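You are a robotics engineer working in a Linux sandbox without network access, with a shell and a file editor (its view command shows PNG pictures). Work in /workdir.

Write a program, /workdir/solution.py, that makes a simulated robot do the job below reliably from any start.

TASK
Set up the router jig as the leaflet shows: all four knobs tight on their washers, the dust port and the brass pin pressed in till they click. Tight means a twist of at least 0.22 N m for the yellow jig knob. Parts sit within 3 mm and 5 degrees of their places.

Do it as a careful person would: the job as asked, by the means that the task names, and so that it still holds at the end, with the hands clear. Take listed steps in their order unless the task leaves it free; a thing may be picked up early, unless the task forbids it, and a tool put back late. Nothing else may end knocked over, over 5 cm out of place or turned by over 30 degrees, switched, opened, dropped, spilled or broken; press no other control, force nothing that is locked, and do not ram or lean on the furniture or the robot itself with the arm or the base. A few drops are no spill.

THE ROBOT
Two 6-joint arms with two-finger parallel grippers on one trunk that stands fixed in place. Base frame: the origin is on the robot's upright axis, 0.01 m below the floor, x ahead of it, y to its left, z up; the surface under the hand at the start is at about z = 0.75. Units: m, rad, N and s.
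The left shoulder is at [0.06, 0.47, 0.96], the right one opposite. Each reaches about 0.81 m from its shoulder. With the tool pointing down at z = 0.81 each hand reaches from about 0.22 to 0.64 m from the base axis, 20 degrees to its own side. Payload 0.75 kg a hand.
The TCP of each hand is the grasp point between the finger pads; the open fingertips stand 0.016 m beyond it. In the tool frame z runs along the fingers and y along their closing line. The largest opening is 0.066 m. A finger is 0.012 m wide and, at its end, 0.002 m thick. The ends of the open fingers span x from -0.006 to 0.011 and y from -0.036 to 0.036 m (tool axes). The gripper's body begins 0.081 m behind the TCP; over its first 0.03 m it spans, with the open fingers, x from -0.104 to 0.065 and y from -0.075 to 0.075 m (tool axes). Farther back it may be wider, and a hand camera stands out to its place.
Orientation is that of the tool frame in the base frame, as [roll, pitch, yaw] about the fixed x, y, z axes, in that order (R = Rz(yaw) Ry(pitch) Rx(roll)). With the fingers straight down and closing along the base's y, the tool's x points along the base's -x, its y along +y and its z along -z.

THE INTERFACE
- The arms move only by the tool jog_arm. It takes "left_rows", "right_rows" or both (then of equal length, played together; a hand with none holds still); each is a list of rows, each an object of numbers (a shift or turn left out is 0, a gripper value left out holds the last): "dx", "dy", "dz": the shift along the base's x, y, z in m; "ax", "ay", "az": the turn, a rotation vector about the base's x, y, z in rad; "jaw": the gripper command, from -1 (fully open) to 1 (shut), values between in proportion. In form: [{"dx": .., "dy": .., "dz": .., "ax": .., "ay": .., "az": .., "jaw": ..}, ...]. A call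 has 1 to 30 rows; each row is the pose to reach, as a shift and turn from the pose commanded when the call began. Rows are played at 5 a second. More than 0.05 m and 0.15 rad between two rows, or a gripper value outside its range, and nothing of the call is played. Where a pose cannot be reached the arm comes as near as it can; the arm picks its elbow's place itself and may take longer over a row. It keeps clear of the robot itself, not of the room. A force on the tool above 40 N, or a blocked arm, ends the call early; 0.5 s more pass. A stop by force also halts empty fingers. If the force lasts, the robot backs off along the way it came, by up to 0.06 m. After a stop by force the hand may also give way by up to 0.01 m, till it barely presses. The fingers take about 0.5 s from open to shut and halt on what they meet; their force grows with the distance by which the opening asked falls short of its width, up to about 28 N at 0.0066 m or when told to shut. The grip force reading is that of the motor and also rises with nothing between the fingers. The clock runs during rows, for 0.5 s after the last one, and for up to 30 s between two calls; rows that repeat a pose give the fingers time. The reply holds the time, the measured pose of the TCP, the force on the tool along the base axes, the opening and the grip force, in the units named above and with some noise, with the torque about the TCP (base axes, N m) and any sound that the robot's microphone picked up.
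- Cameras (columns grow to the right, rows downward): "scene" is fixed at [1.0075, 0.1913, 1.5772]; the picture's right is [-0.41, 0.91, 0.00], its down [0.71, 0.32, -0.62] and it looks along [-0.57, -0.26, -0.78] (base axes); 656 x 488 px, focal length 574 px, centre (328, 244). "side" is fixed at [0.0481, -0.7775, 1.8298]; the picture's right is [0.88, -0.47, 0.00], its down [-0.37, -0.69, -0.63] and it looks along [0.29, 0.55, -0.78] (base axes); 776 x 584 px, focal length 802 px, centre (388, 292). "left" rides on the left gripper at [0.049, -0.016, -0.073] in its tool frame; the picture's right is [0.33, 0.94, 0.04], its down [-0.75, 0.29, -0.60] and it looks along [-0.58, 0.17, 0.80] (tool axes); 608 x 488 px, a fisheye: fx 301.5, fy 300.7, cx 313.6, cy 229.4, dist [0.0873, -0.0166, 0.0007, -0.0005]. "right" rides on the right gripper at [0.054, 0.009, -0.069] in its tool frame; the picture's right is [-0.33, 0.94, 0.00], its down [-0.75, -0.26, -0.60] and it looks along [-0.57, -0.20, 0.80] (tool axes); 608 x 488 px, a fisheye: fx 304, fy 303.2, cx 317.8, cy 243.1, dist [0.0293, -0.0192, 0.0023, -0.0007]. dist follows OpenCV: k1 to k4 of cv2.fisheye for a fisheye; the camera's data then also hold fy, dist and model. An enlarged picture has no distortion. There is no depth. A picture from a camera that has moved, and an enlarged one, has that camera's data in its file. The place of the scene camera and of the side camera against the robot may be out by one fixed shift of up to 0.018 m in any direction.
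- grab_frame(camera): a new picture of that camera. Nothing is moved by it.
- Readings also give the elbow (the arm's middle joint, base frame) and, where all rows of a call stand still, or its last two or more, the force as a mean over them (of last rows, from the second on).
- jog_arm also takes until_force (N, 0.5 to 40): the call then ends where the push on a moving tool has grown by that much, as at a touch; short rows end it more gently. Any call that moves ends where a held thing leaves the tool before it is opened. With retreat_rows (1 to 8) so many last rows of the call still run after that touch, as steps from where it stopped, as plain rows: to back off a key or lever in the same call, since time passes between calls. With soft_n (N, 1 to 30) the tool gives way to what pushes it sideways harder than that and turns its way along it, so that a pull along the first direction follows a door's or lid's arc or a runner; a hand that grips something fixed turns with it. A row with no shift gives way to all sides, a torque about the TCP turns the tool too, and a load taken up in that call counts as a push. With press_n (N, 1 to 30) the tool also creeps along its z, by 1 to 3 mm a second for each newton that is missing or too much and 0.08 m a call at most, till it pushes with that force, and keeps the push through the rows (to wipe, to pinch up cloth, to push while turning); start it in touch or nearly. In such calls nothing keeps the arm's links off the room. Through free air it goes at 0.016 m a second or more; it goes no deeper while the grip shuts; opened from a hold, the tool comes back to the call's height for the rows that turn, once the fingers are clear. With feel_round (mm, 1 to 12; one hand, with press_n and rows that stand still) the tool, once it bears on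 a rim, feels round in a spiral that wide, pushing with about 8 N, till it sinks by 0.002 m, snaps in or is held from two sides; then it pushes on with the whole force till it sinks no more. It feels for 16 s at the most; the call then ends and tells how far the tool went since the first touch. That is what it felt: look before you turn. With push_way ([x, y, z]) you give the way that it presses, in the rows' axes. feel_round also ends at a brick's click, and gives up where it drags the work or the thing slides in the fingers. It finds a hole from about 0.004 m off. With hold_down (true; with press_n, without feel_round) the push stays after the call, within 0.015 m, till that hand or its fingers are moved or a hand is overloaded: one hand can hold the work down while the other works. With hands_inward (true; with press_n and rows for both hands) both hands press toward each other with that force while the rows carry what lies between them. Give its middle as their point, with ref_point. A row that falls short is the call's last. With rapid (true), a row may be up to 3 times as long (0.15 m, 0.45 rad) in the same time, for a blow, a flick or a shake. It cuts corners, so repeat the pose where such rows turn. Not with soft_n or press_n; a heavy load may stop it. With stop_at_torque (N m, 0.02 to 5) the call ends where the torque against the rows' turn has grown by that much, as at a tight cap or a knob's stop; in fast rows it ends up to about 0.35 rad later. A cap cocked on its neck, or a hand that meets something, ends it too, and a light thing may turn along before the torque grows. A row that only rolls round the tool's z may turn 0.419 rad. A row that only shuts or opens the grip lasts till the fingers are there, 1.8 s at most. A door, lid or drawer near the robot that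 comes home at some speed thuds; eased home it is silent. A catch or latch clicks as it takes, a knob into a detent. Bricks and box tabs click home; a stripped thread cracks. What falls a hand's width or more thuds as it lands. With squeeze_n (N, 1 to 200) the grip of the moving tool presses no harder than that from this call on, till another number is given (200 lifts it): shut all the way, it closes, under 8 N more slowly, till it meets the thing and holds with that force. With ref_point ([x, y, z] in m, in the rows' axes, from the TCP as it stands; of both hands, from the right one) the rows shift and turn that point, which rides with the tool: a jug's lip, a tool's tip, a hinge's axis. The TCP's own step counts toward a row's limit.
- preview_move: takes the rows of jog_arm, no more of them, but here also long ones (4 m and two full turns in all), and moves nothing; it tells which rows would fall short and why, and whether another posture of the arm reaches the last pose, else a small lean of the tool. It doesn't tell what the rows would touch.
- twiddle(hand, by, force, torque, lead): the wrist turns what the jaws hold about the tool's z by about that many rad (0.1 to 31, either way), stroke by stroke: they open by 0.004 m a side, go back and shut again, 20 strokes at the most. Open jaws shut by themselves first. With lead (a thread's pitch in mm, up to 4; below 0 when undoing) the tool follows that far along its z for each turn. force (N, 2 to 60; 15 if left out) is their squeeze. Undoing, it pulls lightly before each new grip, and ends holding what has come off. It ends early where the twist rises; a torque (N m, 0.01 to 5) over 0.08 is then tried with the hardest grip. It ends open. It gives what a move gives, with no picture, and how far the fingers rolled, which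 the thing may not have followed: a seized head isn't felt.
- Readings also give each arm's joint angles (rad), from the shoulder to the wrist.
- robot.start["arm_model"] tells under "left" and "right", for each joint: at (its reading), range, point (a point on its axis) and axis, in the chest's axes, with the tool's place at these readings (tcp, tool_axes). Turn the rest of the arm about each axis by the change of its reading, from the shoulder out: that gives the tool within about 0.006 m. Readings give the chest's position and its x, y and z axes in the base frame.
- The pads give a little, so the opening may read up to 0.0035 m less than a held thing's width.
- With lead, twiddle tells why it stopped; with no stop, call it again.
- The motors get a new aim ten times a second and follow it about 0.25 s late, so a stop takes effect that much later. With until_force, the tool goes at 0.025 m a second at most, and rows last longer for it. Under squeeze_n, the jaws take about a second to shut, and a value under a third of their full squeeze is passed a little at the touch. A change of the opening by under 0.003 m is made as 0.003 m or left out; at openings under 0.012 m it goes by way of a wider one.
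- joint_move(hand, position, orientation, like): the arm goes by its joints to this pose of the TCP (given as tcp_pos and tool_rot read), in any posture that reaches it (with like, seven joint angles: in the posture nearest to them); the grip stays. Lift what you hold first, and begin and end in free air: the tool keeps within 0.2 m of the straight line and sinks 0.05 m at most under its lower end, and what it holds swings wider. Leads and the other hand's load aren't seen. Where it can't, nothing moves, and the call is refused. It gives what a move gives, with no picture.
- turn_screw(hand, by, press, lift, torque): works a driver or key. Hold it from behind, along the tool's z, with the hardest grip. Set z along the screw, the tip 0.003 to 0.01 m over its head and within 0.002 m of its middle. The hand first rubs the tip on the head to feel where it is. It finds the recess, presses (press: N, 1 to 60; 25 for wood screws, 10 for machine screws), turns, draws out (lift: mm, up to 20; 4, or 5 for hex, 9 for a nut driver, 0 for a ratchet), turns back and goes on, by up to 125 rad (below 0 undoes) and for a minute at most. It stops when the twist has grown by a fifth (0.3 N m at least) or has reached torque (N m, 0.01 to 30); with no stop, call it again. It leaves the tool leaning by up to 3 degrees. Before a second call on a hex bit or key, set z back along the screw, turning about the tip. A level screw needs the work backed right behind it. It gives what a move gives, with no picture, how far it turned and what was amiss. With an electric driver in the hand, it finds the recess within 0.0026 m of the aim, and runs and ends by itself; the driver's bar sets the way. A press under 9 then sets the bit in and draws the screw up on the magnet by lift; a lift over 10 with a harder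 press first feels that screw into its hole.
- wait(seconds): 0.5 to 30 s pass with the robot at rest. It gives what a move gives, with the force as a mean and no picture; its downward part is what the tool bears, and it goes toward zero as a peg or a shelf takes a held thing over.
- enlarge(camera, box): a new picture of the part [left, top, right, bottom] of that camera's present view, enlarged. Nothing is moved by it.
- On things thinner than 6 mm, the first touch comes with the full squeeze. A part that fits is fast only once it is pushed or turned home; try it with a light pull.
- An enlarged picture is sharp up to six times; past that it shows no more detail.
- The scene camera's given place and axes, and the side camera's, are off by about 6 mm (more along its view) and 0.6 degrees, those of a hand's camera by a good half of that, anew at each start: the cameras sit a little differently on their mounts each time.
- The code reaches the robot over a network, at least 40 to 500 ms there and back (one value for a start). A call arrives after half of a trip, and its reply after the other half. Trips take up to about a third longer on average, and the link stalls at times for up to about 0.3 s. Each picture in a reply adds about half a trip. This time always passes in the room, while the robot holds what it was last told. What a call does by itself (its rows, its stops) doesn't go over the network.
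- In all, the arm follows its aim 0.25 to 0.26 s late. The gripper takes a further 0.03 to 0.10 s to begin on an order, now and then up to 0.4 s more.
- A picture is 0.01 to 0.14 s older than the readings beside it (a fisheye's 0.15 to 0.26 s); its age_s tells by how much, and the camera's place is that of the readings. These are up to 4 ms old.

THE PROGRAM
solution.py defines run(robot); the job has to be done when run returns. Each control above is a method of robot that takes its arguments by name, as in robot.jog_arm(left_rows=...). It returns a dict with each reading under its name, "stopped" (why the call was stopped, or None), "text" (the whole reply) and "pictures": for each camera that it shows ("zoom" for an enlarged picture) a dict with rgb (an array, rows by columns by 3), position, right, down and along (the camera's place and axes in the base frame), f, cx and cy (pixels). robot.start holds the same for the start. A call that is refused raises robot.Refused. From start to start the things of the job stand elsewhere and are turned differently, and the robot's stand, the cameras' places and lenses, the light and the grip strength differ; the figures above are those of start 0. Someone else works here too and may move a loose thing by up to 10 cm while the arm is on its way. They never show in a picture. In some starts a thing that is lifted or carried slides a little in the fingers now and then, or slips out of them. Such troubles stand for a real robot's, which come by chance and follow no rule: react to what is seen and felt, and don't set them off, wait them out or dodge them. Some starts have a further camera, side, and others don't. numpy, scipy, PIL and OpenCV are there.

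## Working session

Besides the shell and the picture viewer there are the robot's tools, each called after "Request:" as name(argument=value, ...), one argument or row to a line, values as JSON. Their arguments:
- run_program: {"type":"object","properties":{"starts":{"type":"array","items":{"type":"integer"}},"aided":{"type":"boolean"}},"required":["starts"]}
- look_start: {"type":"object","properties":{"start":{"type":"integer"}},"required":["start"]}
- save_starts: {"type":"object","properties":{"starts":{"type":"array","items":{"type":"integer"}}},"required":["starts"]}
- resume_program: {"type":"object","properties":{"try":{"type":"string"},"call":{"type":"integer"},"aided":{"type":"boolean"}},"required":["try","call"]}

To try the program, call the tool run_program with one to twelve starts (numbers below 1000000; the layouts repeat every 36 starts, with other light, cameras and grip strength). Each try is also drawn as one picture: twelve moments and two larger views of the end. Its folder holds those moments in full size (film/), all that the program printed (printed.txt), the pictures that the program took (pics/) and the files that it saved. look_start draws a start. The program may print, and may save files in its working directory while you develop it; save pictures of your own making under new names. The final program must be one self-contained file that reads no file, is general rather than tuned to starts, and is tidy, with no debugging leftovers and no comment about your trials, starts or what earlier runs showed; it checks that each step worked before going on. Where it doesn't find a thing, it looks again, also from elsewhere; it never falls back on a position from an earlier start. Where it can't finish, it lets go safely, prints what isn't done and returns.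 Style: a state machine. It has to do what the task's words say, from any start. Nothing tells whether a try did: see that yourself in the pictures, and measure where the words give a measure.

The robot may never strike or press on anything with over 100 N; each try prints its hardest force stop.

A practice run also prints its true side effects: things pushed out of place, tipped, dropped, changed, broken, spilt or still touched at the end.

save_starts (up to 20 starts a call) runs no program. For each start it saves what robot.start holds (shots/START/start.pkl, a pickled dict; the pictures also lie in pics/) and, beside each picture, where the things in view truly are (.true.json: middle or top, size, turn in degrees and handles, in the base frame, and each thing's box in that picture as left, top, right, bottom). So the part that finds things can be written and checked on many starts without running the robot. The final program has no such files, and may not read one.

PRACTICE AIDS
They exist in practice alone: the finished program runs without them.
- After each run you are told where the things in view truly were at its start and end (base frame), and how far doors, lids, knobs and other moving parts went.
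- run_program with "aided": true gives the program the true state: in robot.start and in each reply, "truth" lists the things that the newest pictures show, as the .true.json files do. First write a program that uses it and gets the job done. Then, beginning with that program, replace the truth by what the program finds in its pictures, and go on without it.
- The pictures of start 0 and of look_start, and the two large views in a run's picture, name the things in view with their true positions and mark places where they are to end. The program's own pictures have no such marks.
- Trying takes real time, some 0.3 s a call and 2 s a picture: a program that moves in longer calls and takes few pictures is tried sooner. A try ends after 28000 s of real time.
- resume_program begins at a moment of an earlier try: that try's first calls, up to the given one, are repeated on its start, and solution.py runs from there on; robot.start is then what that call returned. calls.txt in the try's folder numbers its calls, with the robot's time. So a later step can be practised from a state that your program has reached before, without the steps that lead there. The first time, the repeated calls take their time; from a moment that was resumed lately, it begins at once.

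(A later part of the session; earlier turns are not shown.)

View /workdir/tmp/a.png

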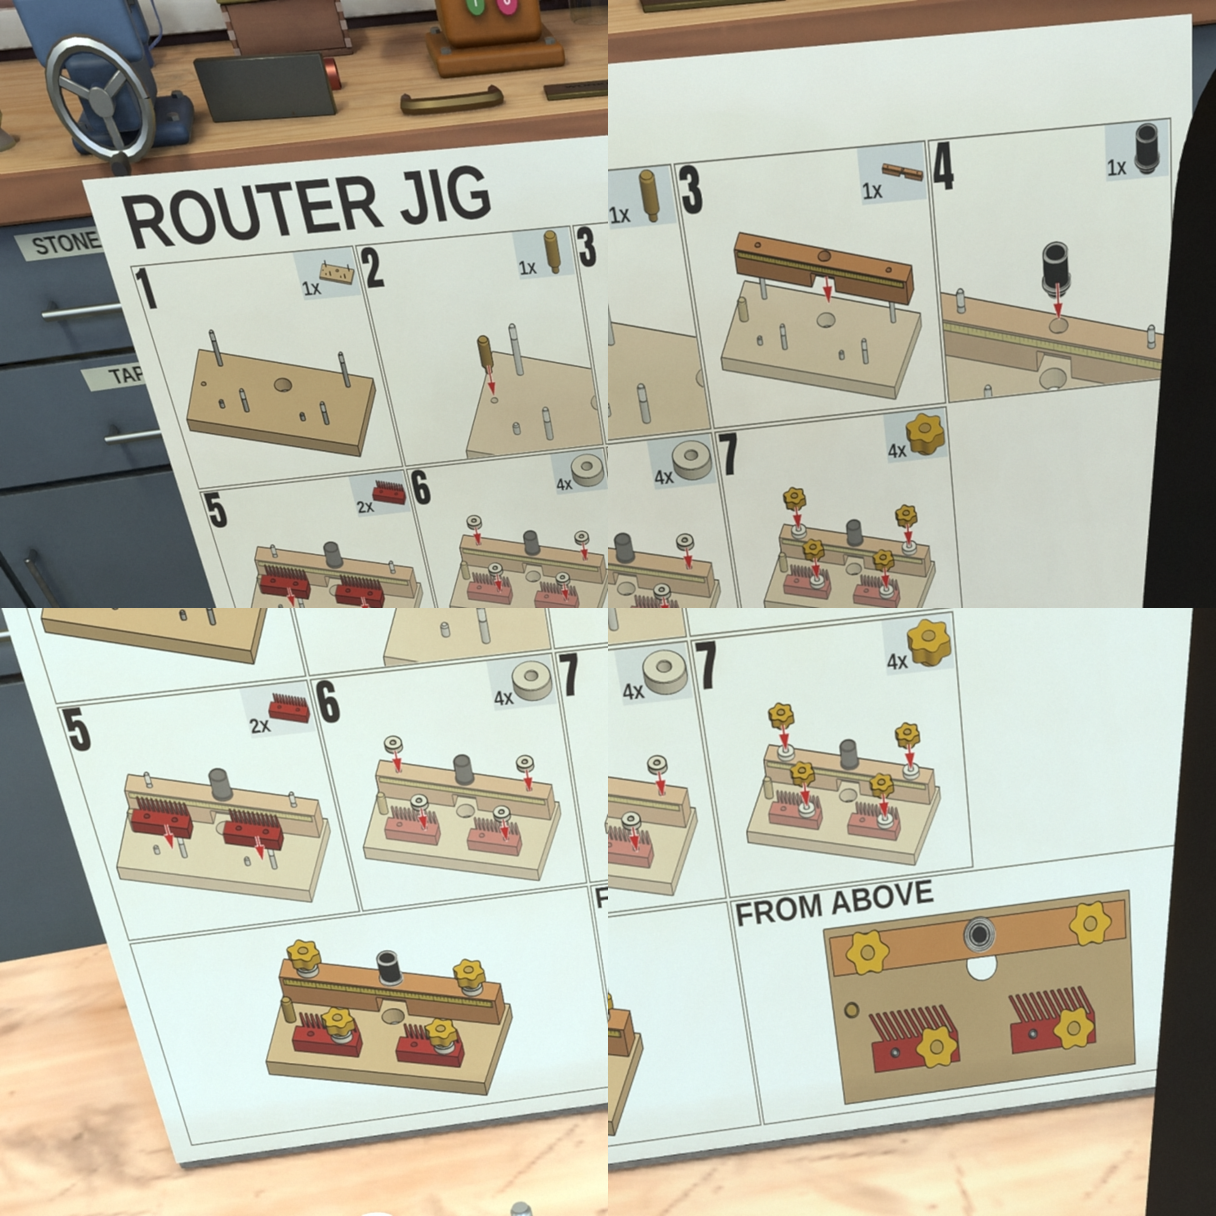

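View /workdir/tmp/s0.png

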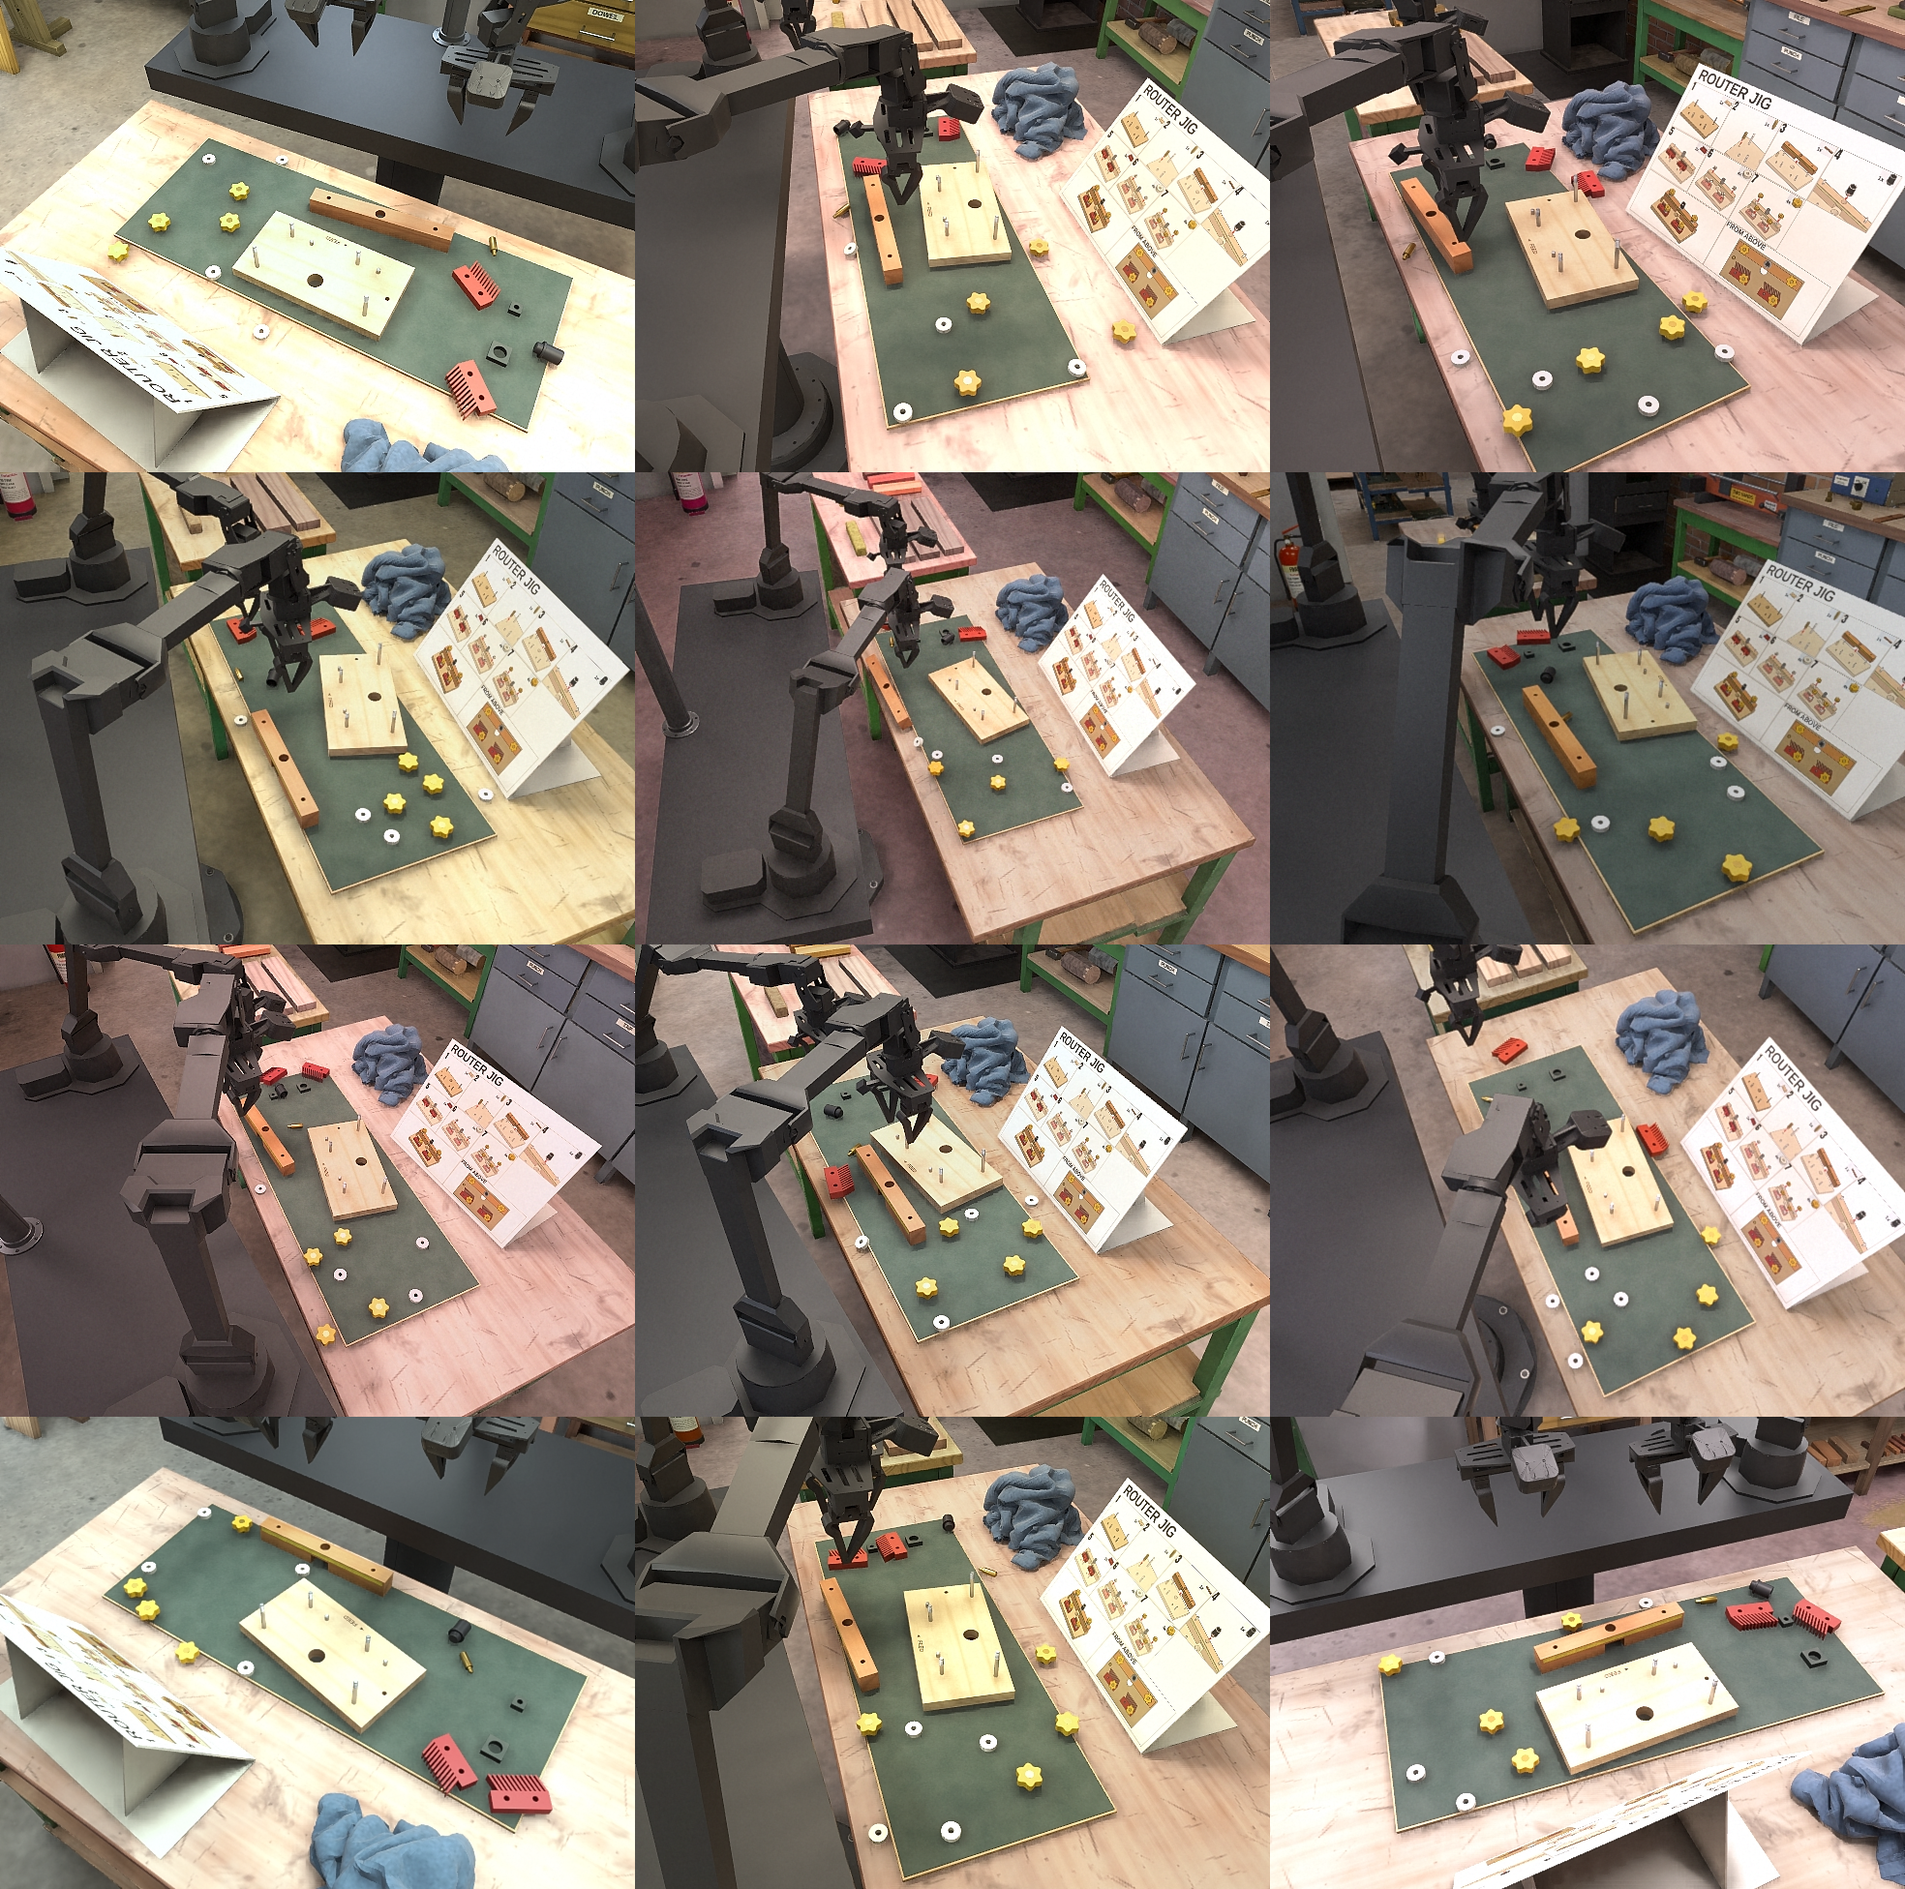

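```bash
cd /workdir; cat > tmp/tab.py <<'E'
import json,glob,pickle
import numpy as np
T={}
for s in range(36):
    th={}
    for f in glob.glob(f'shots/{s}/pics/*.true.json'):
        for t in json.load(open(f))['things']:
            th[(t['name'],tuple(t['centre']))]=t
    T[s]=list(th.values())
pickle.dump(T,open('tmp/truth.pkl','wb'))
for nm in ['base','fence','dust','pin','comb']:
    print(nm)
    for s in range(36):
        print(s,' | '.join(f"{t['centre']} {[int(x*1000) for x in t['size']]} y{t['yaw']:.0f} t{t['tilt']} {t['foot_top_z']}" for t in T[s] if nm in t['name']))
E
python3 tmp/tab.py
```

```text
base
0 [0.492, -0.027, 0.799] [281, 150, 81] y-95 t0 [0.759, 0.839]
1 [0.51, 0.002, 0.796] [277, 148, 79] y-93 t0 [0.756, 0.836]
2 [0.546, 0.033, 0.796] [286, 152, 82] y-97 t0 [0.755, 0.837]
3 [0.551, -0.02, 0.79] [285, 152, 82] y-101 t0 [0.749, 0.83]
4 [0.547, -0.002, 0.795] [279, 149, 80] y-73 t0 [0.755, 0.835]
5 [0.585, 0.051, 0.789] [289, 154, 83] y77 t0 [0.748, 0.831]
6 [0.513, -0.127, 0.782] [290, 155, 83] y-108 t0 [0.74, 0.824]
7 [0.538, -0.06, 0.789] [299, 159, 86] y-87 t0 [0.747, 0.832]
8 [0.536, 0.03, 0.788] [283, 151, 81] y-97 t0 [0.747, 0.828]
9 [0.47, 0.045, 0.789] [295, 157, 85] y-102 t0 [0.746, 0.831]
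10 [0.466, 0.017, 0.785] [288, 154, 83] y-103 t0 [0.743, 0.826]
11 [0.499, -0.01, 0.795] [285, 152, 82] y-86 t0 [0.755, 0.836]
12 [0.533, -0.129, 0.79] [291, 155, 83] y-96 t0 [0.749, 0.832]
13 [0.494, -0.006, 0.8] [288, 153, 82] y83 t0 [0.758, 0.841]
14 [0.509, 0.023, 0.79] [288, 154, 83] y-89 t0 [0.748, 0.831]
15 [0.492, -0.026, 0.793] [289, 154, 83] y-75 t0 [0.751, 0.834]
16 [0.538, 0.02, 0.789] [290, 155, 83] y-85 t0 [0.748, 0.831]
17 [0.509, -0.023, 0.785] [285, 152, 82] y-87 t0 [0.745, 0.826]
18 [0.508, -0.042, 0.793] [292, 156, 84] y-103 t0 [0.751, 0.835]
19 [0.54, -0.038, 0.795] [300, 160, 86] y-108 t0 [0.752, 0.838]
20 [0.548, -0.033, 0.798] [297, 159, 85] y-92 t0 [0.755, 0.841]
21 [0.517, -0.11, 0.79] [279, 149, 80] y-100 t0 [0.75, 0.83]
22 [0.601, -0.154, 0.786] [283, 151, 81] y-96 t0 [0.746, 0.827]
23 [0.534, -0.021, 0.784] [281, 150, 81] y-124 t0 [0.743, 0.824]
24 [0.492, -0.045, 0.786] [293, 156, 84] y-83 t0 [0.744, 0.828]
25 [0.576, 0.185, 0.798] [282, 150, 81] y-111 t0 [0.758, 0.838]
26 [0.472, -0.172, 0.801] [299, 160, 86] y-112 t0 [0.758, 0.844]
27 [0.596, -0.061, 0.79] [293, 156, 84] y101 t0 [0.747, 0.832]
28 [0.458, 0.033, 0.788] [295, 157, 84] y-84 t0 [0.746, 0.83]
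29 [0.52, -0.083, 0.785] [285, 152, 82] y-78 t0 [0.744, 0.825]
30 [0.491, -0.055, 0.787] [290, 154, 83] y-84 t0 [0.746, 0.829]
31 [0.501, -0.068, 0.783] [284, 152, 81] y-80 t0 [0.742, 0.823]
32 [0.552, -0.004, 0.785] [282, 150, 81] y92 t0 [0.744, 0.825]
33 [0.52, 0.027, 0.792] [300, 160, 86] y84 t0 [0.749, 0.835]
34 [0.504, -0.088, 0.779] [279, 149, 80] y-96 t0 [0.74, 0.819]
35 [0.553, -0.078, 0.784] [291, 155, 83] y84 t0 [0.743, 0.826]
fence
0 [0.345, 0.025, 0.778] [271, 32, 37] y-88 t0 [0.759, 0.796]
1 [0.354, -0.023, 0.775] [268, 31, 37] y94 t0 [0.756, 0.793]
2 [0.351, 0.186, 0.774] [276, 32, 38] y96 t0 [0.755, 0.793]
3 [0.355, -0.158, 0.768] [275, 32, 38] y-82 t0 [0.749, 0.787]
4 [0.314, 0.08, 0.769] [270, 32, 37] y-79 t19 [0.746, 0.791]
5 [0.377, -0.017, 0.767] [279, 33, 39] y88 t0 [0.748, 0.787]
6 [0.376, 0.077, 0.76] [281, 33, 39] y-91 t0 [0.74, 0.779]
7 [0.398, -0.113, 0.767] [289, 34, 40] y-94 t0 [0.747, 0.786]
8 [0.402, 0.068, 0.766] [274, 32, 38] y86 t0 [0.747, 0.785]
9 [0.286, -0.087, 0.766] [285, 33, 39] y90 t0 [0.746, 0.786]
10 [0.292, 0.114, 0.763] [279, 33, 38] y-89 t0 [0.743, 0.782]
11 [0.351, 0.0, 0.774] [276, 32, 38] y96 t0 [0.755, 0.793]
12 [0.373, -0.034, 0.768] [281, 33, 39] y-90 t0 [0.749, 0.787]
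13 [0.336, -0.044, 0.778] [278, 33, 38] y85 t0 [0.758, 0.797]
14 [0.348, -0.034, 0.767] [278, 33, 38] y-94 t0 [0.748, 0.787]
15 [0.367, -0.087, 0.77] [279, 33, 38] y96 t0 [0.751, 0.79]
16 [0.337, 0.145, 0.767] [280, 33, 39] y-94 t0 [0.748, 0.786]
17 [0.366, 0.017, 0.764] [275, 32, 38] y86 t0 [0.745, 0.783]
18 [0.347, -0.024, 0.77] [283, 33, 39] y87 t0 [0.751, 0.79]
19 [0.396, -0.018, 0.772] [290, 34, 40] y86 t0 [0.752, 0.792]
20 [0.385, -0.029, 0.775] [287, 34, 40] y92 t0 [0.755, 0.795]
21 [0.293, -0.126, 0.76] [269, 32, 37] y-97 t0 [0.741, 0.778]
22 [0.368, -0.025, 0.765] [274, 32, 38] y88 t0 [0.746, 0.783]
23 [0.338, -0.022, 0.762] [272, 32, 38] y-100 t0 [0.743, 0.781]
24 [0.312, -0.068, 0.764] [283, 33, 39] y96 t0 [0.744, 0.784]
25 [0.401, 0.055, 0.777] [272, 32, 38] y90 t0 [0.758, 0.795]
26 [0.305, -0.111, 0.778] [289, 34, 40] y-86 t0 [0.758, 0.798]
27 [0.37, -0.011, 0.767] [283, 33, 39] y112 t0 [0.748, 0.787]
28 [0.297, 0.117, 0.765] [285, 33, 39] y-93 t0 [0.746, 0.785]
29 [0.375, -0.146, 0.763] [275, 32, 38] y-93 t0 [0.744, 0.782]
30 [0.345, -0.031, 0.765] [280, 33, 39] y85 t0 [0.746, 0.785]
31 [0.379, -0.093, 0.761] [275, 32, 38] y93 t0 [0.742, 0.78]
32 [0.388, 0.053, 0.763] [272, 32, 38] y92 t0 [0.744, 0.782]
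33 [0.377, -0.1, 0.769] [290, 34, 40] y99 t0 [0.749, 0.789]
34 [0.331, -0.122, 0.758] [269, 32, 37] y76 t0 [0.74, 0.777]
35 [0.337, -0.109, 0.762] [281, 33, 39] y94 t0 [0.743, 0.782]
dust
0 [0.493, 0.358, 0.772] [29, 29, 41] y10 t96 [0.751, 0.792]
1 [0.291, 0.346, 0.77] [29, 29, 41] y-135 t94 [0.754, 0.786]
2 [0.551, 0.472, 0.758] [30, 30, 42] y169 t93 [0.738, 0.779]
3 [0.394, 0.102, 0.763] [29, 29, 42] y-117 t94 [0.747, 0.779]
4 [0.526, 0.262, 0.768] [29, 29, 41] y134 t93 [0.748, 0.788]
5 [0.447, 0.186, 0.761] [30, 30, 42] y-29 t94 [0.741, 0.782]
6 [0.498, 0.223, 0.755] [30, 30, 43] y-91 t94 [0.738, 0.771]
7 [0.419, 0.223, 0.76] [31, 31, 44] y38 t94 [0.739, 0.782]
8 [0.454, 0.268, 0.76] [29, 29, 42] y-7 t93 [0.74, 0.78]
9 [0.312, 0.213, 0.761] [30, 30, 43] y177 t94 [0.744, 0.778]
10 [0.603, 0.378, 0.758] [30, 30, 42] y72 t94 [0.741, 0.774]
11 [0.319, 0.318, 0.769] [29, 29, 42] y39 t94 [0.753, 0.785]
12 [0.485, 0.234, 0.763] [30, 30, 43] y129 t94 [0.747, 0.78]
13 [0.369, 0.328, 0.772] [30, 30, 42] y112 t94 [0.751, 0.792]
14 [0.308, 0.21, 0.763] [30, 30, 42] y-67 t94 [0.746, 0.779]
15 [0.323, 0.191, 0.766] [30, 30, 42] y-57 t94 [0.749, 0.782]
16 [0.569, 0.267, 0.762] [30, 30, 43] y-104 t94 [0.746, 0.778]
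17 [0.618, 0.311, 0.758] [29, 29, 42] y76 t94 [0.737, 0.778]
18 [0.588, 0.167, 0.765] [30, 30, 43] y46 t94 [0.749, 0.782]
19 [0.508, 0.366, 0.766] [31, 31, 44] y-175 t94 [0.745, 0.788]
20 [0.326, 0.145, 0.77] [31, 31, 44] y52 t94 [0.753, 0.787]
21 [0.488, 0.31, 0.755] [29, 29, 41] y67 t87 [0.735, 0.775]
22 [0.378, 0.279, 0.753] [29, 29, 42] y132 t74 [0.734, 0.773]
23 [0.49, 0.395, 0.748] [29, 29, 41] y-152 t94 [0.732, 0.764]
24 [0.425, 0.233, 0.759] [30, 30, 43] y-72 t94 [0.743, 0.776]
25 [0.626, 0.399, 0.772] [29, 29, 41] y-77 t94 [0.756, 0.788]
26 [0.48, 0.255, 0.773] [31, 31, 44] y-160 t94 [0.756, 0.79]
27 [0.43, 0.075, 0.762] [30, 30, 43] y34 t94 [0.746, 0.779]
28 [0.605, 0.213, 0.749] [30, 30, 43] y-21 t94 [0.728, 0.771]
29 [0.658, 0.152, 0.747] [29, 29, 42] y-28 t94 [0.727, 0.768]
30 [0.348, 0.182, 0.76] [30, 30, 42] y-119 t94 [0.744, 0.777]
31 [0.349, 0.226, 0.756] [29, 29, 42] y48 t94 [0.74, 0.772]
32 [0.579, 0.382, 0.757] [29, 29, 41] y-113 t94 [0.737, 0.778]
33 [0.472, 0.286, 0.764] [31, 31, 44] y-55 t94 [0.747, 0.781]
34 [0.484, 0.106, 0.753] [29, 29, 41] y-162 t94 [0.738, 0.769]
35 [0.553, 0.279, 0.757] [30, 30, 43] y-61 t94 [0.741, 0.774]
pin
0 [0.313, 0.233, 0.765] [13, 13, 40] y108 t90 [0.757, 0.773]
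1 [0.278, 0.051, 0.757] [13, 13, 40] y-145 t69 [0.743, 0.77]
2 [0.292, 0.146, 0.752] [13, 13, 41] y-126 t90 [0.745, 0.758]
3 [0.322, 0.139, 0.756] [13, 13, 41] y37 t90 [0.749, 0.762]
4 [0.359, 0.286, 0.761] [13, 13, 40] y174 t90 [0.754, 0.769]
5 [0.415, 0.032, 0.755] [13, 13, 41] y-61 t90 [0.746, 0.763]
6 [0.466, 0.075, 0.747] [14, 14, 42] y-119 t90 [0.74, 0.754]
7 [0.401, 0.067, 0.753] [14, 14, 43] y-62 t90 [0.745, 0.762]
8 [0.359, 0.355, 0.753] [13, 13, 41] y51 t90 [0.745, 0.762]
9 [0.36, 0.253, 0.753] [14, 14, 42] y10 t90 [0.746, 0.76]
10 [0.62, 0.198, 0.74] [13, 13, 41] y-145 t90 [0.732, 0.748]
11 [0.309, 0.208, 0.761] [13, 13, 41] y-44 t90 [0.755, 0.768]
12 [0.502, 0.294, 0.746] [14, 14, 42] y-39 t90 [0.737, 0.754]
13 [0.398, 0.237, 0.765] [13, 13, 41] y-45 t90 [0.757, 0.773]
14 [0.291, 0.283, 0.755] [13, 13, 41] y30 t90 [0.748, 0.762]
15 [0.499, 0.343, 0.758] [13, 13, 41] y-108 t90 [0.751, 0.765]
16 [0.393, 0.218, 0.754] [14, 14, 42] y-59 t90 [0.748, 0.761]
17 [0.568, 0.271, 0.751] [13, 13, 41] y-153 t90 [0.743, 0.759]
18 [0.532, 0.27, 0.758] [14, 14, 42] y4 t90 [0.751, 0.764]
19 [0.36, 0.182, 0.759] [14, 14, 43] y-57 t90 [0.751, 0.768]
20 [0.419, 0.12, 0.762] [14, 14, 43] y-52 t90 [0.755, 0.769]
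21 [0.507, 0.116, 0.757] [13, 13, 40] y-71 t90 [0.75, 0.763]
22 [0.641, 0.159, 0.743] [13, 13, 41] y50 t90 [0.733, 0.752]
23 [0.367, 0.21, 0.75] [13, 13, 40] y-103 t90 [0.743, 0.756]
24 [0.381, 0.296, 0.751] [14, 14, 42] y-25 t90 [0.744, 0.758]
25 [0.542, 0.411, 0.764] [13, 13, 40] y149 t90 [0.758, 0.771]
26 [0.592, 0.183, 0.765] [14, 14, 43] y126 t90 [0.758, 0.772]
27 [0.378, 0.161, 0.754] [14, 14, 42] y50 t90 [0.748, 0.761]
28 [0.304, 0.446, 0.752] [14, 14, 42] y-168 t90 [0.746, 0.759]
29 [0.415, 0.083, 0.75] [13, 13, 41] y-28 t90 [0.742, 0.758]
30 [0.429, 0.112, 0.753] [14, 14, 42] y179 t90 [0.746, 0.759]
31 [0.484, 0.162, 0.748] [13, 13, 41] y3 t90 [0.742, 0.755]
32 [0.359, 0.285, 0.751] [13, 13, 40] y-63 t90 [0.743, 0.759]
33 [0.588, 0.244, 0.756] [14, 14, 43] y-168 t90 [0.749, 0.763]
34 [0.345, 0.067, 0.746] [13, 13, 40] y41 t90 [0.74, 0.753]
35 [0.328, 0.144, 0.75] [14, 14, 42] y-14 t90 [0.743, 0.756]
comb
0 [0.602, 0.259, 0.767] [81, 51, 17] y-141 t0 [0.759, 0.776] | [0.409, 0.227, 0.767] [81, 51, 17] y50 t0 [0.759, 0.776]
1 [0.542, 0.298, 0.764] [79, 50, 17] y-99 t0 [0.756, 0.773] | [0.345, 0.174, 0.764] [79, 50, 17] y160 t0 [0.756, 0.773]
2 [0.623, 0.338, 0.763] [82, 51, 17] y-123 t0 [0.755, 0.772] | [0.674, 0.212, 0.754] [82, 51, 17] y81 t0 [0.745, 0.762]
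3 [0.528, 0.251, 0.757] [82, 51, 17] y16 t0 [0.749, 0.766] | [0.358, 0.294, 0.757] [82, 51, 17] y-80 t0 [0.749, 0.766]
4 [0.603, 0.273, 0.764] [80, 50, 17] y-5 t0 [0.755, 0.772] | [0.383, 0.384, 0.76] [80, 50, 17] y-148 t13 [0.746, 0.773]
5 [0.491, 0.383, 0.757] [83, 52, 17] y-22 t0 [0.748, 0.765] | [0.392, 0.317, 0.757] [83, 52, 17] y-82 t0 [0.748, 0.765]
6 [0.628, 0.251, 0.749] [83, 52, 17] y123 t0 [0.74, 0.758] | [0.511, 0.305, 0.747] [83, 52, 17] y24 t11 [0.729, 0.764]
7 [0.664, 0.22, 0.756] [86, 54, 18] y34 t0 [0.747, 0.765] | [0.328, -0.016, 0.756] [86, 54, 18] y-104 t0 [0.747, 0.765]
8 [0.661, 0.091, 0.751] [81, 51, 17] y-92 t11 [0.738, 0.765] | [0.46, 0.499, 0.746] [81, 51, 17] y25 t0 [0.738, 0.755]
9 [0.538, 0.417, 0.755] [85, 53, 18] y122 t0 [0.746, 0.764] | [0.553, 0.309, 0.755] [85, 53, 18] y-123 t0 [0.746, 0.764]
10 [0.354, 0.344, 0.752] [83, 52, 17] y-15 t0 [0.743, 0.761] | [0.453, 0.349, 0.752] [83, 52, 17] y89 t0 [0.743, 0.761]
11 [0.419, 0.371, 0.763] [82, 51, 17] y-157 t0 [0.755, 0.772] | [0.378, 0.266, 0.763] [82, 51, 17] y-99 t0 [0.755, 0.772]
12 [0.375, 0.206, 0.757] [83, 52, 17] y72 t0 [0.749, 0.766] | [0.485, 0.104, 0.757] [83, 52, 17] y179 t0 [0.749, 0.766]
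13 [0.59, 0.193, 0.767] [82, 52, 17] y62 t0 [0.758, 0.776] | [0.336, 0.228, 0.767] [82, 52, 17] y-93 t0 [0.758, 0.776]
14 [0.539, 0.315, 0.757] [83, 52, 17] y110 t0 [0.748, 0.766] | [0.372, 0.285, 0.757] [83, 52, 17] y-21 t0 [0.748, 0.766]
15 [0.316, 0.115, 0.76] [83, 52, 17] y-41 t0 [0.751, 0.769] | [0.417, 0.229, 0.76] [83, 52, 17] y-146 t0 [0.751, 0.769]
16 [0.655, 0.25, 0.756] [83, 52, 17] y5 t0 [0.748, 0.765] | [0.641, 0.385, 0.756] [83, 52, 17] y44 t0 [0.748, 0.765]
17 [0.351, 0.208, 0.753] [82, 51, 17] y-94 t0 [0.745, 0.762] | [0.424, 0.432, 0.75] [82, 51, 17] y-115 t8 [0.735, 0.766]
18 [0.453, 0.22, 0.76] [84, 53, 18] y156 t0 [0.751, 0.768] | [0.336, 0.255, 0.76] [84, 53, 18] y-161 t0 [0.751, 0.768]
19 [0.404, 0.28, 0.761] [86, 54, 18] y-157 t0 [0.752, 0.77] | [0.44, 0.191, 0.761] [86, 54, 18] y16 t0 [0.752, 0.77]
20 [0.533, 0.234, 0.764] [85, 54, 18] y-97 t0 [0.755, 0.773] | [0.348, 0.221, 0.764] [85, 54, 18] y-64 t0 [0.755, 0.773]
21 [0.642, 0.134, 0.759] [80, 50, 17] y40 t0 [0.75, 0.767] | [0.435, 0.164, 0.759] [80, 50, 17] y-29 t0 [0.75, 0.767]
22 [0.605, 0.213, 0.754] [81, 51, 17] y34 t0 [0.746, 0.763] | [0.345, 0.165, 0.754] [81, 51, 17] y89 t0 [0.746, 0.763]
23 [0.549, 0.204, 0.752] [81, 51, 17] y87 t0 [0.743, 0.76] | [0.405, 0.309, 0.752] [81, 51, 17] y-173 t0 [0.743, 0.76]
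24 [0.52, 0.34, 0.753] [84, 53, 18] y-8 t0 [0.744, 0.762] | [0.361, 0.182, 0.753] [84, 53, 18] y-38 t0 [0.744, 0.762]
25 [0.614, 0.464, 0.763] [81, 51, 17] y-68 t7 [0.748, 0.777] | [0.408, 0.372, 0.766] [81, 51, 17] y-177 t0 [0.758, 0.775]
26 [0.619, 0.054, 0.767] [86, 54, 18] y-104 t0 [0.758, 0.776] | [0.351, 0.166, 0.767] [86, 54, 18] y-103 t0 [0.758, 0.776]
27 [0.599, 0.236, 0.756] [84, 53, 18] y71 t0 [0.748, 0.765] | [0.439, 0.311, 0.756] [84, 53, 18] y-169 t0 [0.748, 0.765]
28 [0.463, 0.432, 0.754] [84, 53, 18] y-97 t0 [0.746, 0.763] | [0.485, 0.299, 0.754] [84, 53, 18] y8 t0 [0.746, 0.763]
29 [0.519, 0.359, 0.749] [82, 51, 17] y110 t7 [0.734, 0.763] | [0.324, 0.108, 0.752] [82, 51, 17] y114 t0 [0.744, 0.761]
30 [0.413, 0.19, 0.755] [83, 52, 17] y-70 t0 [0.746, 0.763] | [0.53, 0.341, 0.755] [83, 52, 17] y-6 t0 [0.746, 0.763]
31 [0.567, 0.193, 0.75] [81, 51, 17] y29 t0 [0.742, 0.759] | [0.425, 0.324, 0.75] [81, 51, 17] y138 t0 [0.742, 0.759]
32 [0.428, 0.483, 0.748] [81, 51, 17] y-23 t7 [0.735, 0.762] | [0.628, 0.315, 0.753] [81, 51, 17] y101 t0 [0.744, 0.761]
33 [0.545, 0.342, 0.758] [86, 54, 18] y81 t0 [0.749, 0.767] | [0.337, 0.303, 0.758] [86, 54, 18] y108 t0 [0.749, 0.767]
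34 [0.327, 0.209, 0.748] [80, 50, 17] y175 t0 [0.74, 0.756] | [0.588, 0.264, 0.748] [80, 50, 17] y99 t0 [0.74, 0.756]
35 [0.45, 0.125, 0.752] [83, 52, 17] y-147 t0 [0.743, 0.76] | [0.473, 0.377, 0.742] [83, 52, 17] y115 t0 [0.733, 0.751]
```

```bash
cd /workdir; cat > tmp/tab2.py <<'E'
import pickle,numpy as np
T=pickle.load(open('tmp/truth.pkl','rb'))
for s in range(36):
    print(s,'K',' '.join(f"({t['centre'][0]:.2f},{t['centre'][1]:.2f}{',t%d'%t['tilt'] if t['tilt'] else ''})" for t in T[s] if 'knob' in t['name']),'W',' '.join(f"({t['centre'][0]:.2f},{t['centre'][1]:.2f}{',t%d'%t['tilt'] if t['tilt'] else ''})" for t in T[s] if 'wash' in t['name']), [(t['centre'],t['yaw']) for t in T[s] if 'board' in t['name']][0], [t['name'] for t in T[s] if not any(k in t['name'] for k in ['knob','wash','board','base','fence','dust','pin','comb'])])
E
python3 tmp/tab2.py; for i in 0 1 2 3 4 5 6 7 8 9 10 11; do ls shots/$i/pics | grep -c png; done | tr '\n' ' '; python3 -c "
import pickle
for s in range(0,36,3):
    d=pickle.load(open(f'shots/{s}/start.pkl','rb'))
    print(s,{c:(p['rgb'].shape[:2],p['f'],p.get('model')) for c,p in d['pictures'].items()}, d['left_tcp_pos'], d['right_tcp_pos'])
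"
```

```text
0 K (0.51,-0.35) (0.60,-0.39) (0.38,-0.25) (0.46,-0.23) W (0.57,-0.21) (0.26,-0.23) (0.63,-0.08) (0.32,-0.36) ([0.441, -0.023, 0.76], -95.0) []
1 K (0.45,-0.38) (0.71,-0.33) (0.49,-0.24) (0.63,-0.12) W (0.35,-0.40) (0.29,-0.06,t27) (0.61,-0.38) (0.43,-0.26) ([0.451, -0.016, 0.757], -86.0) []
2 K (0.67,-0.18) (0.46,-0.23) (0.34,-0.28) (0.60,-0.23) W (0.50,-0.32) (0.65,-0.29) (0.31,-0.13) (0.39,-0.23) ([0.48, 0.043, 0.756], -88.0) []
3 K (0.61,-0.27) (0.53,-0.29) (0.59,-0.21) (0.59,-0.36) W (0.70,-0.30) (0.47,-0.30) (0.50,-0.35) (0.30,0.00) ([0.484, -0.015, 0.75], -83.0) []
4 K (0.69,-0.27) (0.39,-0.22) (0.52,-0.29) (0.42,-0.40) W (0.68,-0.34) (0.36,-0.11,t45) (0.40,-0.17) (0.54,-0.21) ([0.509, -0.024, 0.756], -83.0) []
5 K (0.66,-0.17) (0.30,-0.23,t3) (0.48,-0.41) (0.42,-0.30) W (0.60,-0.21) (0.35,-0.24) (0.29,0.06) (0.58,-0.28) ([0.478, -0.02, 0.749], -92.0) []
6 K (0.39,-0.29) (0.24,-0.46) (0.30,-0.30) (0.36,-0.47) W (0.45,-0.48) (0.34,-0.37) (0.29,-0.07) (0.54,-0.39) ([0.471, -0.112, 0.741], -97.0) []
7 K (0.45,-0.27) (0.59,-0.35) (0.34,-0.38) (0.51,-0.41) W (0.65,-0.27) (0.52,-0.25) (0.33,-0.45) (0.29,-0.20,t29) ([0.482, -0.057, 0.748], -96.0) []
8 K (0.58,-0.27) (0.65,-0.17,t2) (0.36,-0.25) (0.50,-0.33) W (0.43,-0.21) (0.40,-0.14) (0.31,-0.28) (0.31,-0.16) ([0.484, 0.043, 0.748], -90.0) []
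9 K (0.55,-0.33) (0.61,-0.16,t2) (0.30,-0.28) (0.58,-0.28) W (0.49,-0.36) (0.31,-0.37) (0.58,-0.06) (0.33,-0.11) ([0.428, 0.024, 0.747], -90.0) []
10 K (0.46,-0.29) (0.61,-0.07) (0.56,-0.23) (0.27,-0.11) W (0.33,-0.14) (0.23,-0.28) (0.32,-0.32) (0.43,-0.21) ([0.426, 0.036, 0.744], -95.0) []
11 K (0.55,-0.21) (0.29,-0.38) (0.46,-0.24) (0.29,-0.05) W (0.58,-0.30) (0.29,-0.30) (0.51,-0.36) (0.27,0.10) ([0.44, -0.002, 0.756], -91.0) []
12 K (0.61,-0.34) (0.40,-0.26) (0.29,-0.34) (0.39,-0.39) W (0.54,-0.46) (0.67,-0.29) (0.52,-0.37) (0.33,-0.22) ([0.481, -0.134, 0.75], -93.0) ['router jig leaflet']
13 K (0.27,-0.26) (0.59,-0.25,t2) (0.41,-0.40) (0.50,-0.33) W (0.61,-0.30) (0.42,-0.31) (0.35,-0.21) (0.57,-0.38,t35) ([0.437, -0.036, 0.759], -95.0) []
14 K (0.60,-0.21) (0.31,-0.32) (0.35,-0.28) (0.37,-0.37) W (0.53,-0.39) (0.46,-0.31) (0.58,-0.34) (0.46,-0.37) ([0.439, 0.002, 0.749], -89.0) ['router jig leaflet']
15 K (0.38,-0.41) (0.58,-0.37) (0.30,-0.37) (0.50,-0.28) W (0.65,-0.09) (0.64,-0.33) (0.43,-0.23) (0.49,-0.40) ([0.447, -0.035, 0.752], -89.0) []
16 K (0.34,-0.15) (0.59,-0.38) (0.65,-0.18) (0.41,-0.24) W (0.30,-0.28) (0.57,-0.20) (0.52,-0.33) (0.40,-0.36) ([0.475, -0.002, 0.749], -95.0) []
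17 K (0.27,-0.20) (0.64,-0.19) (0.54,-0.37) (0.32,-0.28) W (0.45,-0.20) (0.45,-0.36) (0.28,-0.06) (0.39,-0.23) ([0.465, 0.01, 0.746], -94.0) []
18 K (0.30,-0.16) (0.42,-0.33) (0.29,-0.28) (0.29,-0.09) W (0.48,-0.33) (0.61,-0.43) (0.66,-0.16) (0.34,-0.20) ([0.449, -0.03, 0.752], -93.0) []
19 K (0.38,-0.28) (0.47,-0.39) (0.34,-0.41) (0.52,-0.29) W (0.32,-0.20,t39) (0.56,-0.38) (0.46,-0.34) (0.66,-0.29,t27) ([0.5, -0.024, 0.753], -94.0) []
20 K (0.58,-0.38) (0.55,-0.31) (0.36,-0.22) (0.38,-0.36) W (0.32,-0.27) (0.33,-0.03) (0.45,-0.40) (0.64,-0.22) ([0.489, -0.025, 0.756], -88.0) []
21 K (0.65,-0.31) (0.57,-0.47) (0.35,-0.43) (0.32,-0.34) W (0.39,-0.19) (0.42,-0.43) (0.47,-0.32) (0.50,-0.46) ([0.473, -0.099, 0.751], -94.0) ['router jig leaflet']
22 K (0.51,-0.41) (0.45,-0.51) (0.38,-0.25) (0.68,-0.35) W (0.43,-0.16) (0.55,-0.50) (0.61,-0.50) (0.31,-0.34) ([0.481, -0.127, 0.747], -86.0) []
23 K (0.52,-0.40) (0.35,-0.36) (0.27,-0.29) (0.63,-0.31,t2) W (0.32,-0.21) (0.55,-0.21) (0.43,-0.27) (0.64,-0.23) ([0.484, -0.026, 0.744], -96.0) []
24 K (0.48,-0.42) (0.32,-0.40) (0.49,-0.37) (0.59,-0.41) W (0.37,-0.06) (0.28,-0.28) (0.42,-0.32) (0.62,-0.29) ([0.45, -0.067, 0.745], -86.0) []
25 K (0.67,-0.05) (0.37,-0.15) (0.52,-0.30) (0.53,-0.15) W (0.56,-0.32) (0.34,-0.07) (0.42,-0.29) (0.32,-0.27) ([0.519, 0.045, 0.759], -91.0) []
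26 K (0.38,-0.52) (0.44,-0.37) (0.28,-0.51) (0.36,-0.41) W (0.52,-0.42) (0.51,-0.54) (0.62,-0.25) (0.27,-0.35) ([0.431, -0.156, 0.759], -96.0) []
27 K (0.49,-0.43) (0.31,-0.37,t50) (0.57,-0.29) (0.38,-0.42) W (0.55,-0.39) (0.38,-0.21) (0.62,-0.41) (0.34,-0.29) ([0.472, -0.061, 0.749], -86.0) []
28 K (0.51,-0.17) (0.51,-0.33) (0.30,-0.17) (0.38,-0.15) W (0.23,0.00) (0.41,-0.29) (0.28,-0.33) (0.26,-0.06) ([0.411, 0.042, 0.747], -92.0) []
29 K (0.28,-0.20) (0.54,-0.28) (0.59,-0.39) (0.42,-0.44) W (0.31,-0.44) (0.36,-0.34) (0.61,-0.34) (0.29,-0.02) ([0.461, -0.069, 0.745], -89.0) ['router jig leaflet']
30 K (0.48,-0.29) (0.33,-0.27) (0.44,-0.37) (0.26,-0.02,t90) W (0.63,-0.18) (0.35,-0.21) (0.62,-0.27) (0.29,-0.35) ([0.446, -0.04, 0.747], -95.0) []
31 K (0.58,-0.42) (0.46,-0.27) (0.65,-0.13) (0.64,-0.23) W (0.28,-0.15) (0.35,-0.37) (0.47,-0.41) (0.26,-0.32) ([0.473, -0.064, 0.743], -95.0) []
32 K (0.56,-0.26) (0.51,-0.21) (0.32,-0.07) (0.61,-0.31) W (0.69,-0.27) (0.46,-0.32) (0.37,-0.33) (0.32,-0.19) ([0.486, 0.057, 0.745], -88.0) []
33 K (0.61,-0.31) (0.51,-0.38) (0.33,-0.29) (0.55,-0.25) W (0.48,-0.31) (0.29,-0.10,t41) (0.35,-0.39) (0.30,-0.03) ([0.453, 0.003, 0.75], -85.0) []
34 K (0.65,-0.37) (0.55,-0.47) (0.56,-0.37) (0.42,-0.46) W (0.66,-0.24) (0.41,-0.42) (0.61,-0.43) (0.63,-0.33) ([0.474, -0.105, 0.741], -89.0) []
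35 K (0.32,-0.47) (0.47,-0.41) (0.30,-0.28) (0.28,-0.08) W (0.57,-0.34) (0.65,-0.31) (0.36,-0.32) (0.32,-0.36) ([0.438, -0.103, 0.744], -86.0) ['blue work t-shirt']
4 4 4 4 4 4 4 4 4 4 4 4 0 {'scene': ((488, 656), 573.7, None), 'right': ((488, 608), 304.0, 'fisheye'), 'left': ((488, 608), 301.5, 'fisheye'), 'side': ((584, 776), 802.3, None)} [0.3168, 0.1591, 1.036] [0.2668, -0.1131, 1.0644]
3 {'scene': ((488, 656), 670.4, None), 'right': ((488, 608), 305.1, 'fisheye'), 'left': ((488, 608), 293.7, 'fisheye'), 'side': ((584, 776), 684.0, None)} [0.3437, 0.0856, 0.9692] [0.3565, -0.2175, 1.05]
6 {'scene': ((488, 656), 451.1, None), 'right': ((488, 608), 307.6, 'fisheye'), 'left': ((488, 608), 315.8, 'fisheye'), 'side': ((584, 776), 540.7, None)} [0.3442, 0.0825, 0.9986] [0.2631, -0.1221, 1.0851]
9 {'scene': ((488, 656), 618.3, None), 'right': ((488, 608), 331.8, 'fisheye'), 'left': ((488, 608), 326.7, 'fisheye'), 'side': ((584, 776), 802.3, None)} [0.3171, 0.1587, 1.0676] [0.3322, -0.1213, 1.0183]
12 {'scene': ((488, 656), 602.4, None), 'right': ((488, 608), 324.3, 'fisheye'), 'left': ((488, 608), 309.5, 'fisheye'), 'side': ((584, 776), 668.2, None)} [0.3467, 0.069, 0.9969] [0.3943, -0.2784, 0.9896]
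15 {'scene': ((488, 656), 670.4, None), 'right': ((488, 608), 305.2, 'fisheye'), 'left': ((488, 608), 308.9, 'fisheye'), 'side': ((584, 776), 718.6, None)} [0.3376, 0.1062, 0.9961] [0.3235, -0.1436, 1.0069]
18 {'scene': ((488, 656), 670.4, None), 'right': ((488, 608), 298.4, 'fisheye'), 'left': ((488, 608), 327.4, 'fisheye'), 'side': ((584, 776), 689.0, None)} [0.3399, 0.1008, 1.0453] [0.3597, -0.2139, 1.0076]
21 {'scene': ((488, 656), 498.4, None), 'right': ((488, 608), 304.2, 'fisheye'), 'left': ((488, 608), 311.3, 'fisheye'), 'side': ((584, 776), 802.3, None)} [0.3446, 0.0819, 1.0374] [0.4502, -0.3384, 1.0208]
24 {'scene': ((488, 656), 662.0, None), 'right': ((488, 608), 303.5, 'fisheye'), 'left': ((488, 608), 329.5, 'fisheye'), 'side': ((584, 776), 802.3, None)} [0.3479, 0.0686, 1.017] [0.3598, -0.2123, 1.0258]
27 {'scene': ((488, 656), 509.8, None), 'right': ((488, 608), 292.2, 'fisheye'), 'left': ((488, 608), 339.3, 'fisheye'), 'side': ((584, 776), 637.2, None)} [0.3498, 0.0541, 0.9922] [0.3487, -0.2314, 1.0853]
30 {'scene': ((488, 656), 532.8, None), 'right': ((488, 608), 314.8, 'fisheye'), 'left': ((488, 608), 314.1, 'fisheye'), 'side': ((584, 776), 668.8, None)} [0.3358, 0.113, 1.0195] [0.3227, -0.146, 1.0656]
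33 {'scene': ((488, 656), 496.7, None), 'right': ((488, 608), 301.5, 'fisheye'), 'left': ((488, 608), 313.1, 'fisheye'), 'side': ((584, 776), 802.3, None)} [0.3216, 0.1487, 1.0404] [0.3296, -0.1303, 1.0525]
```

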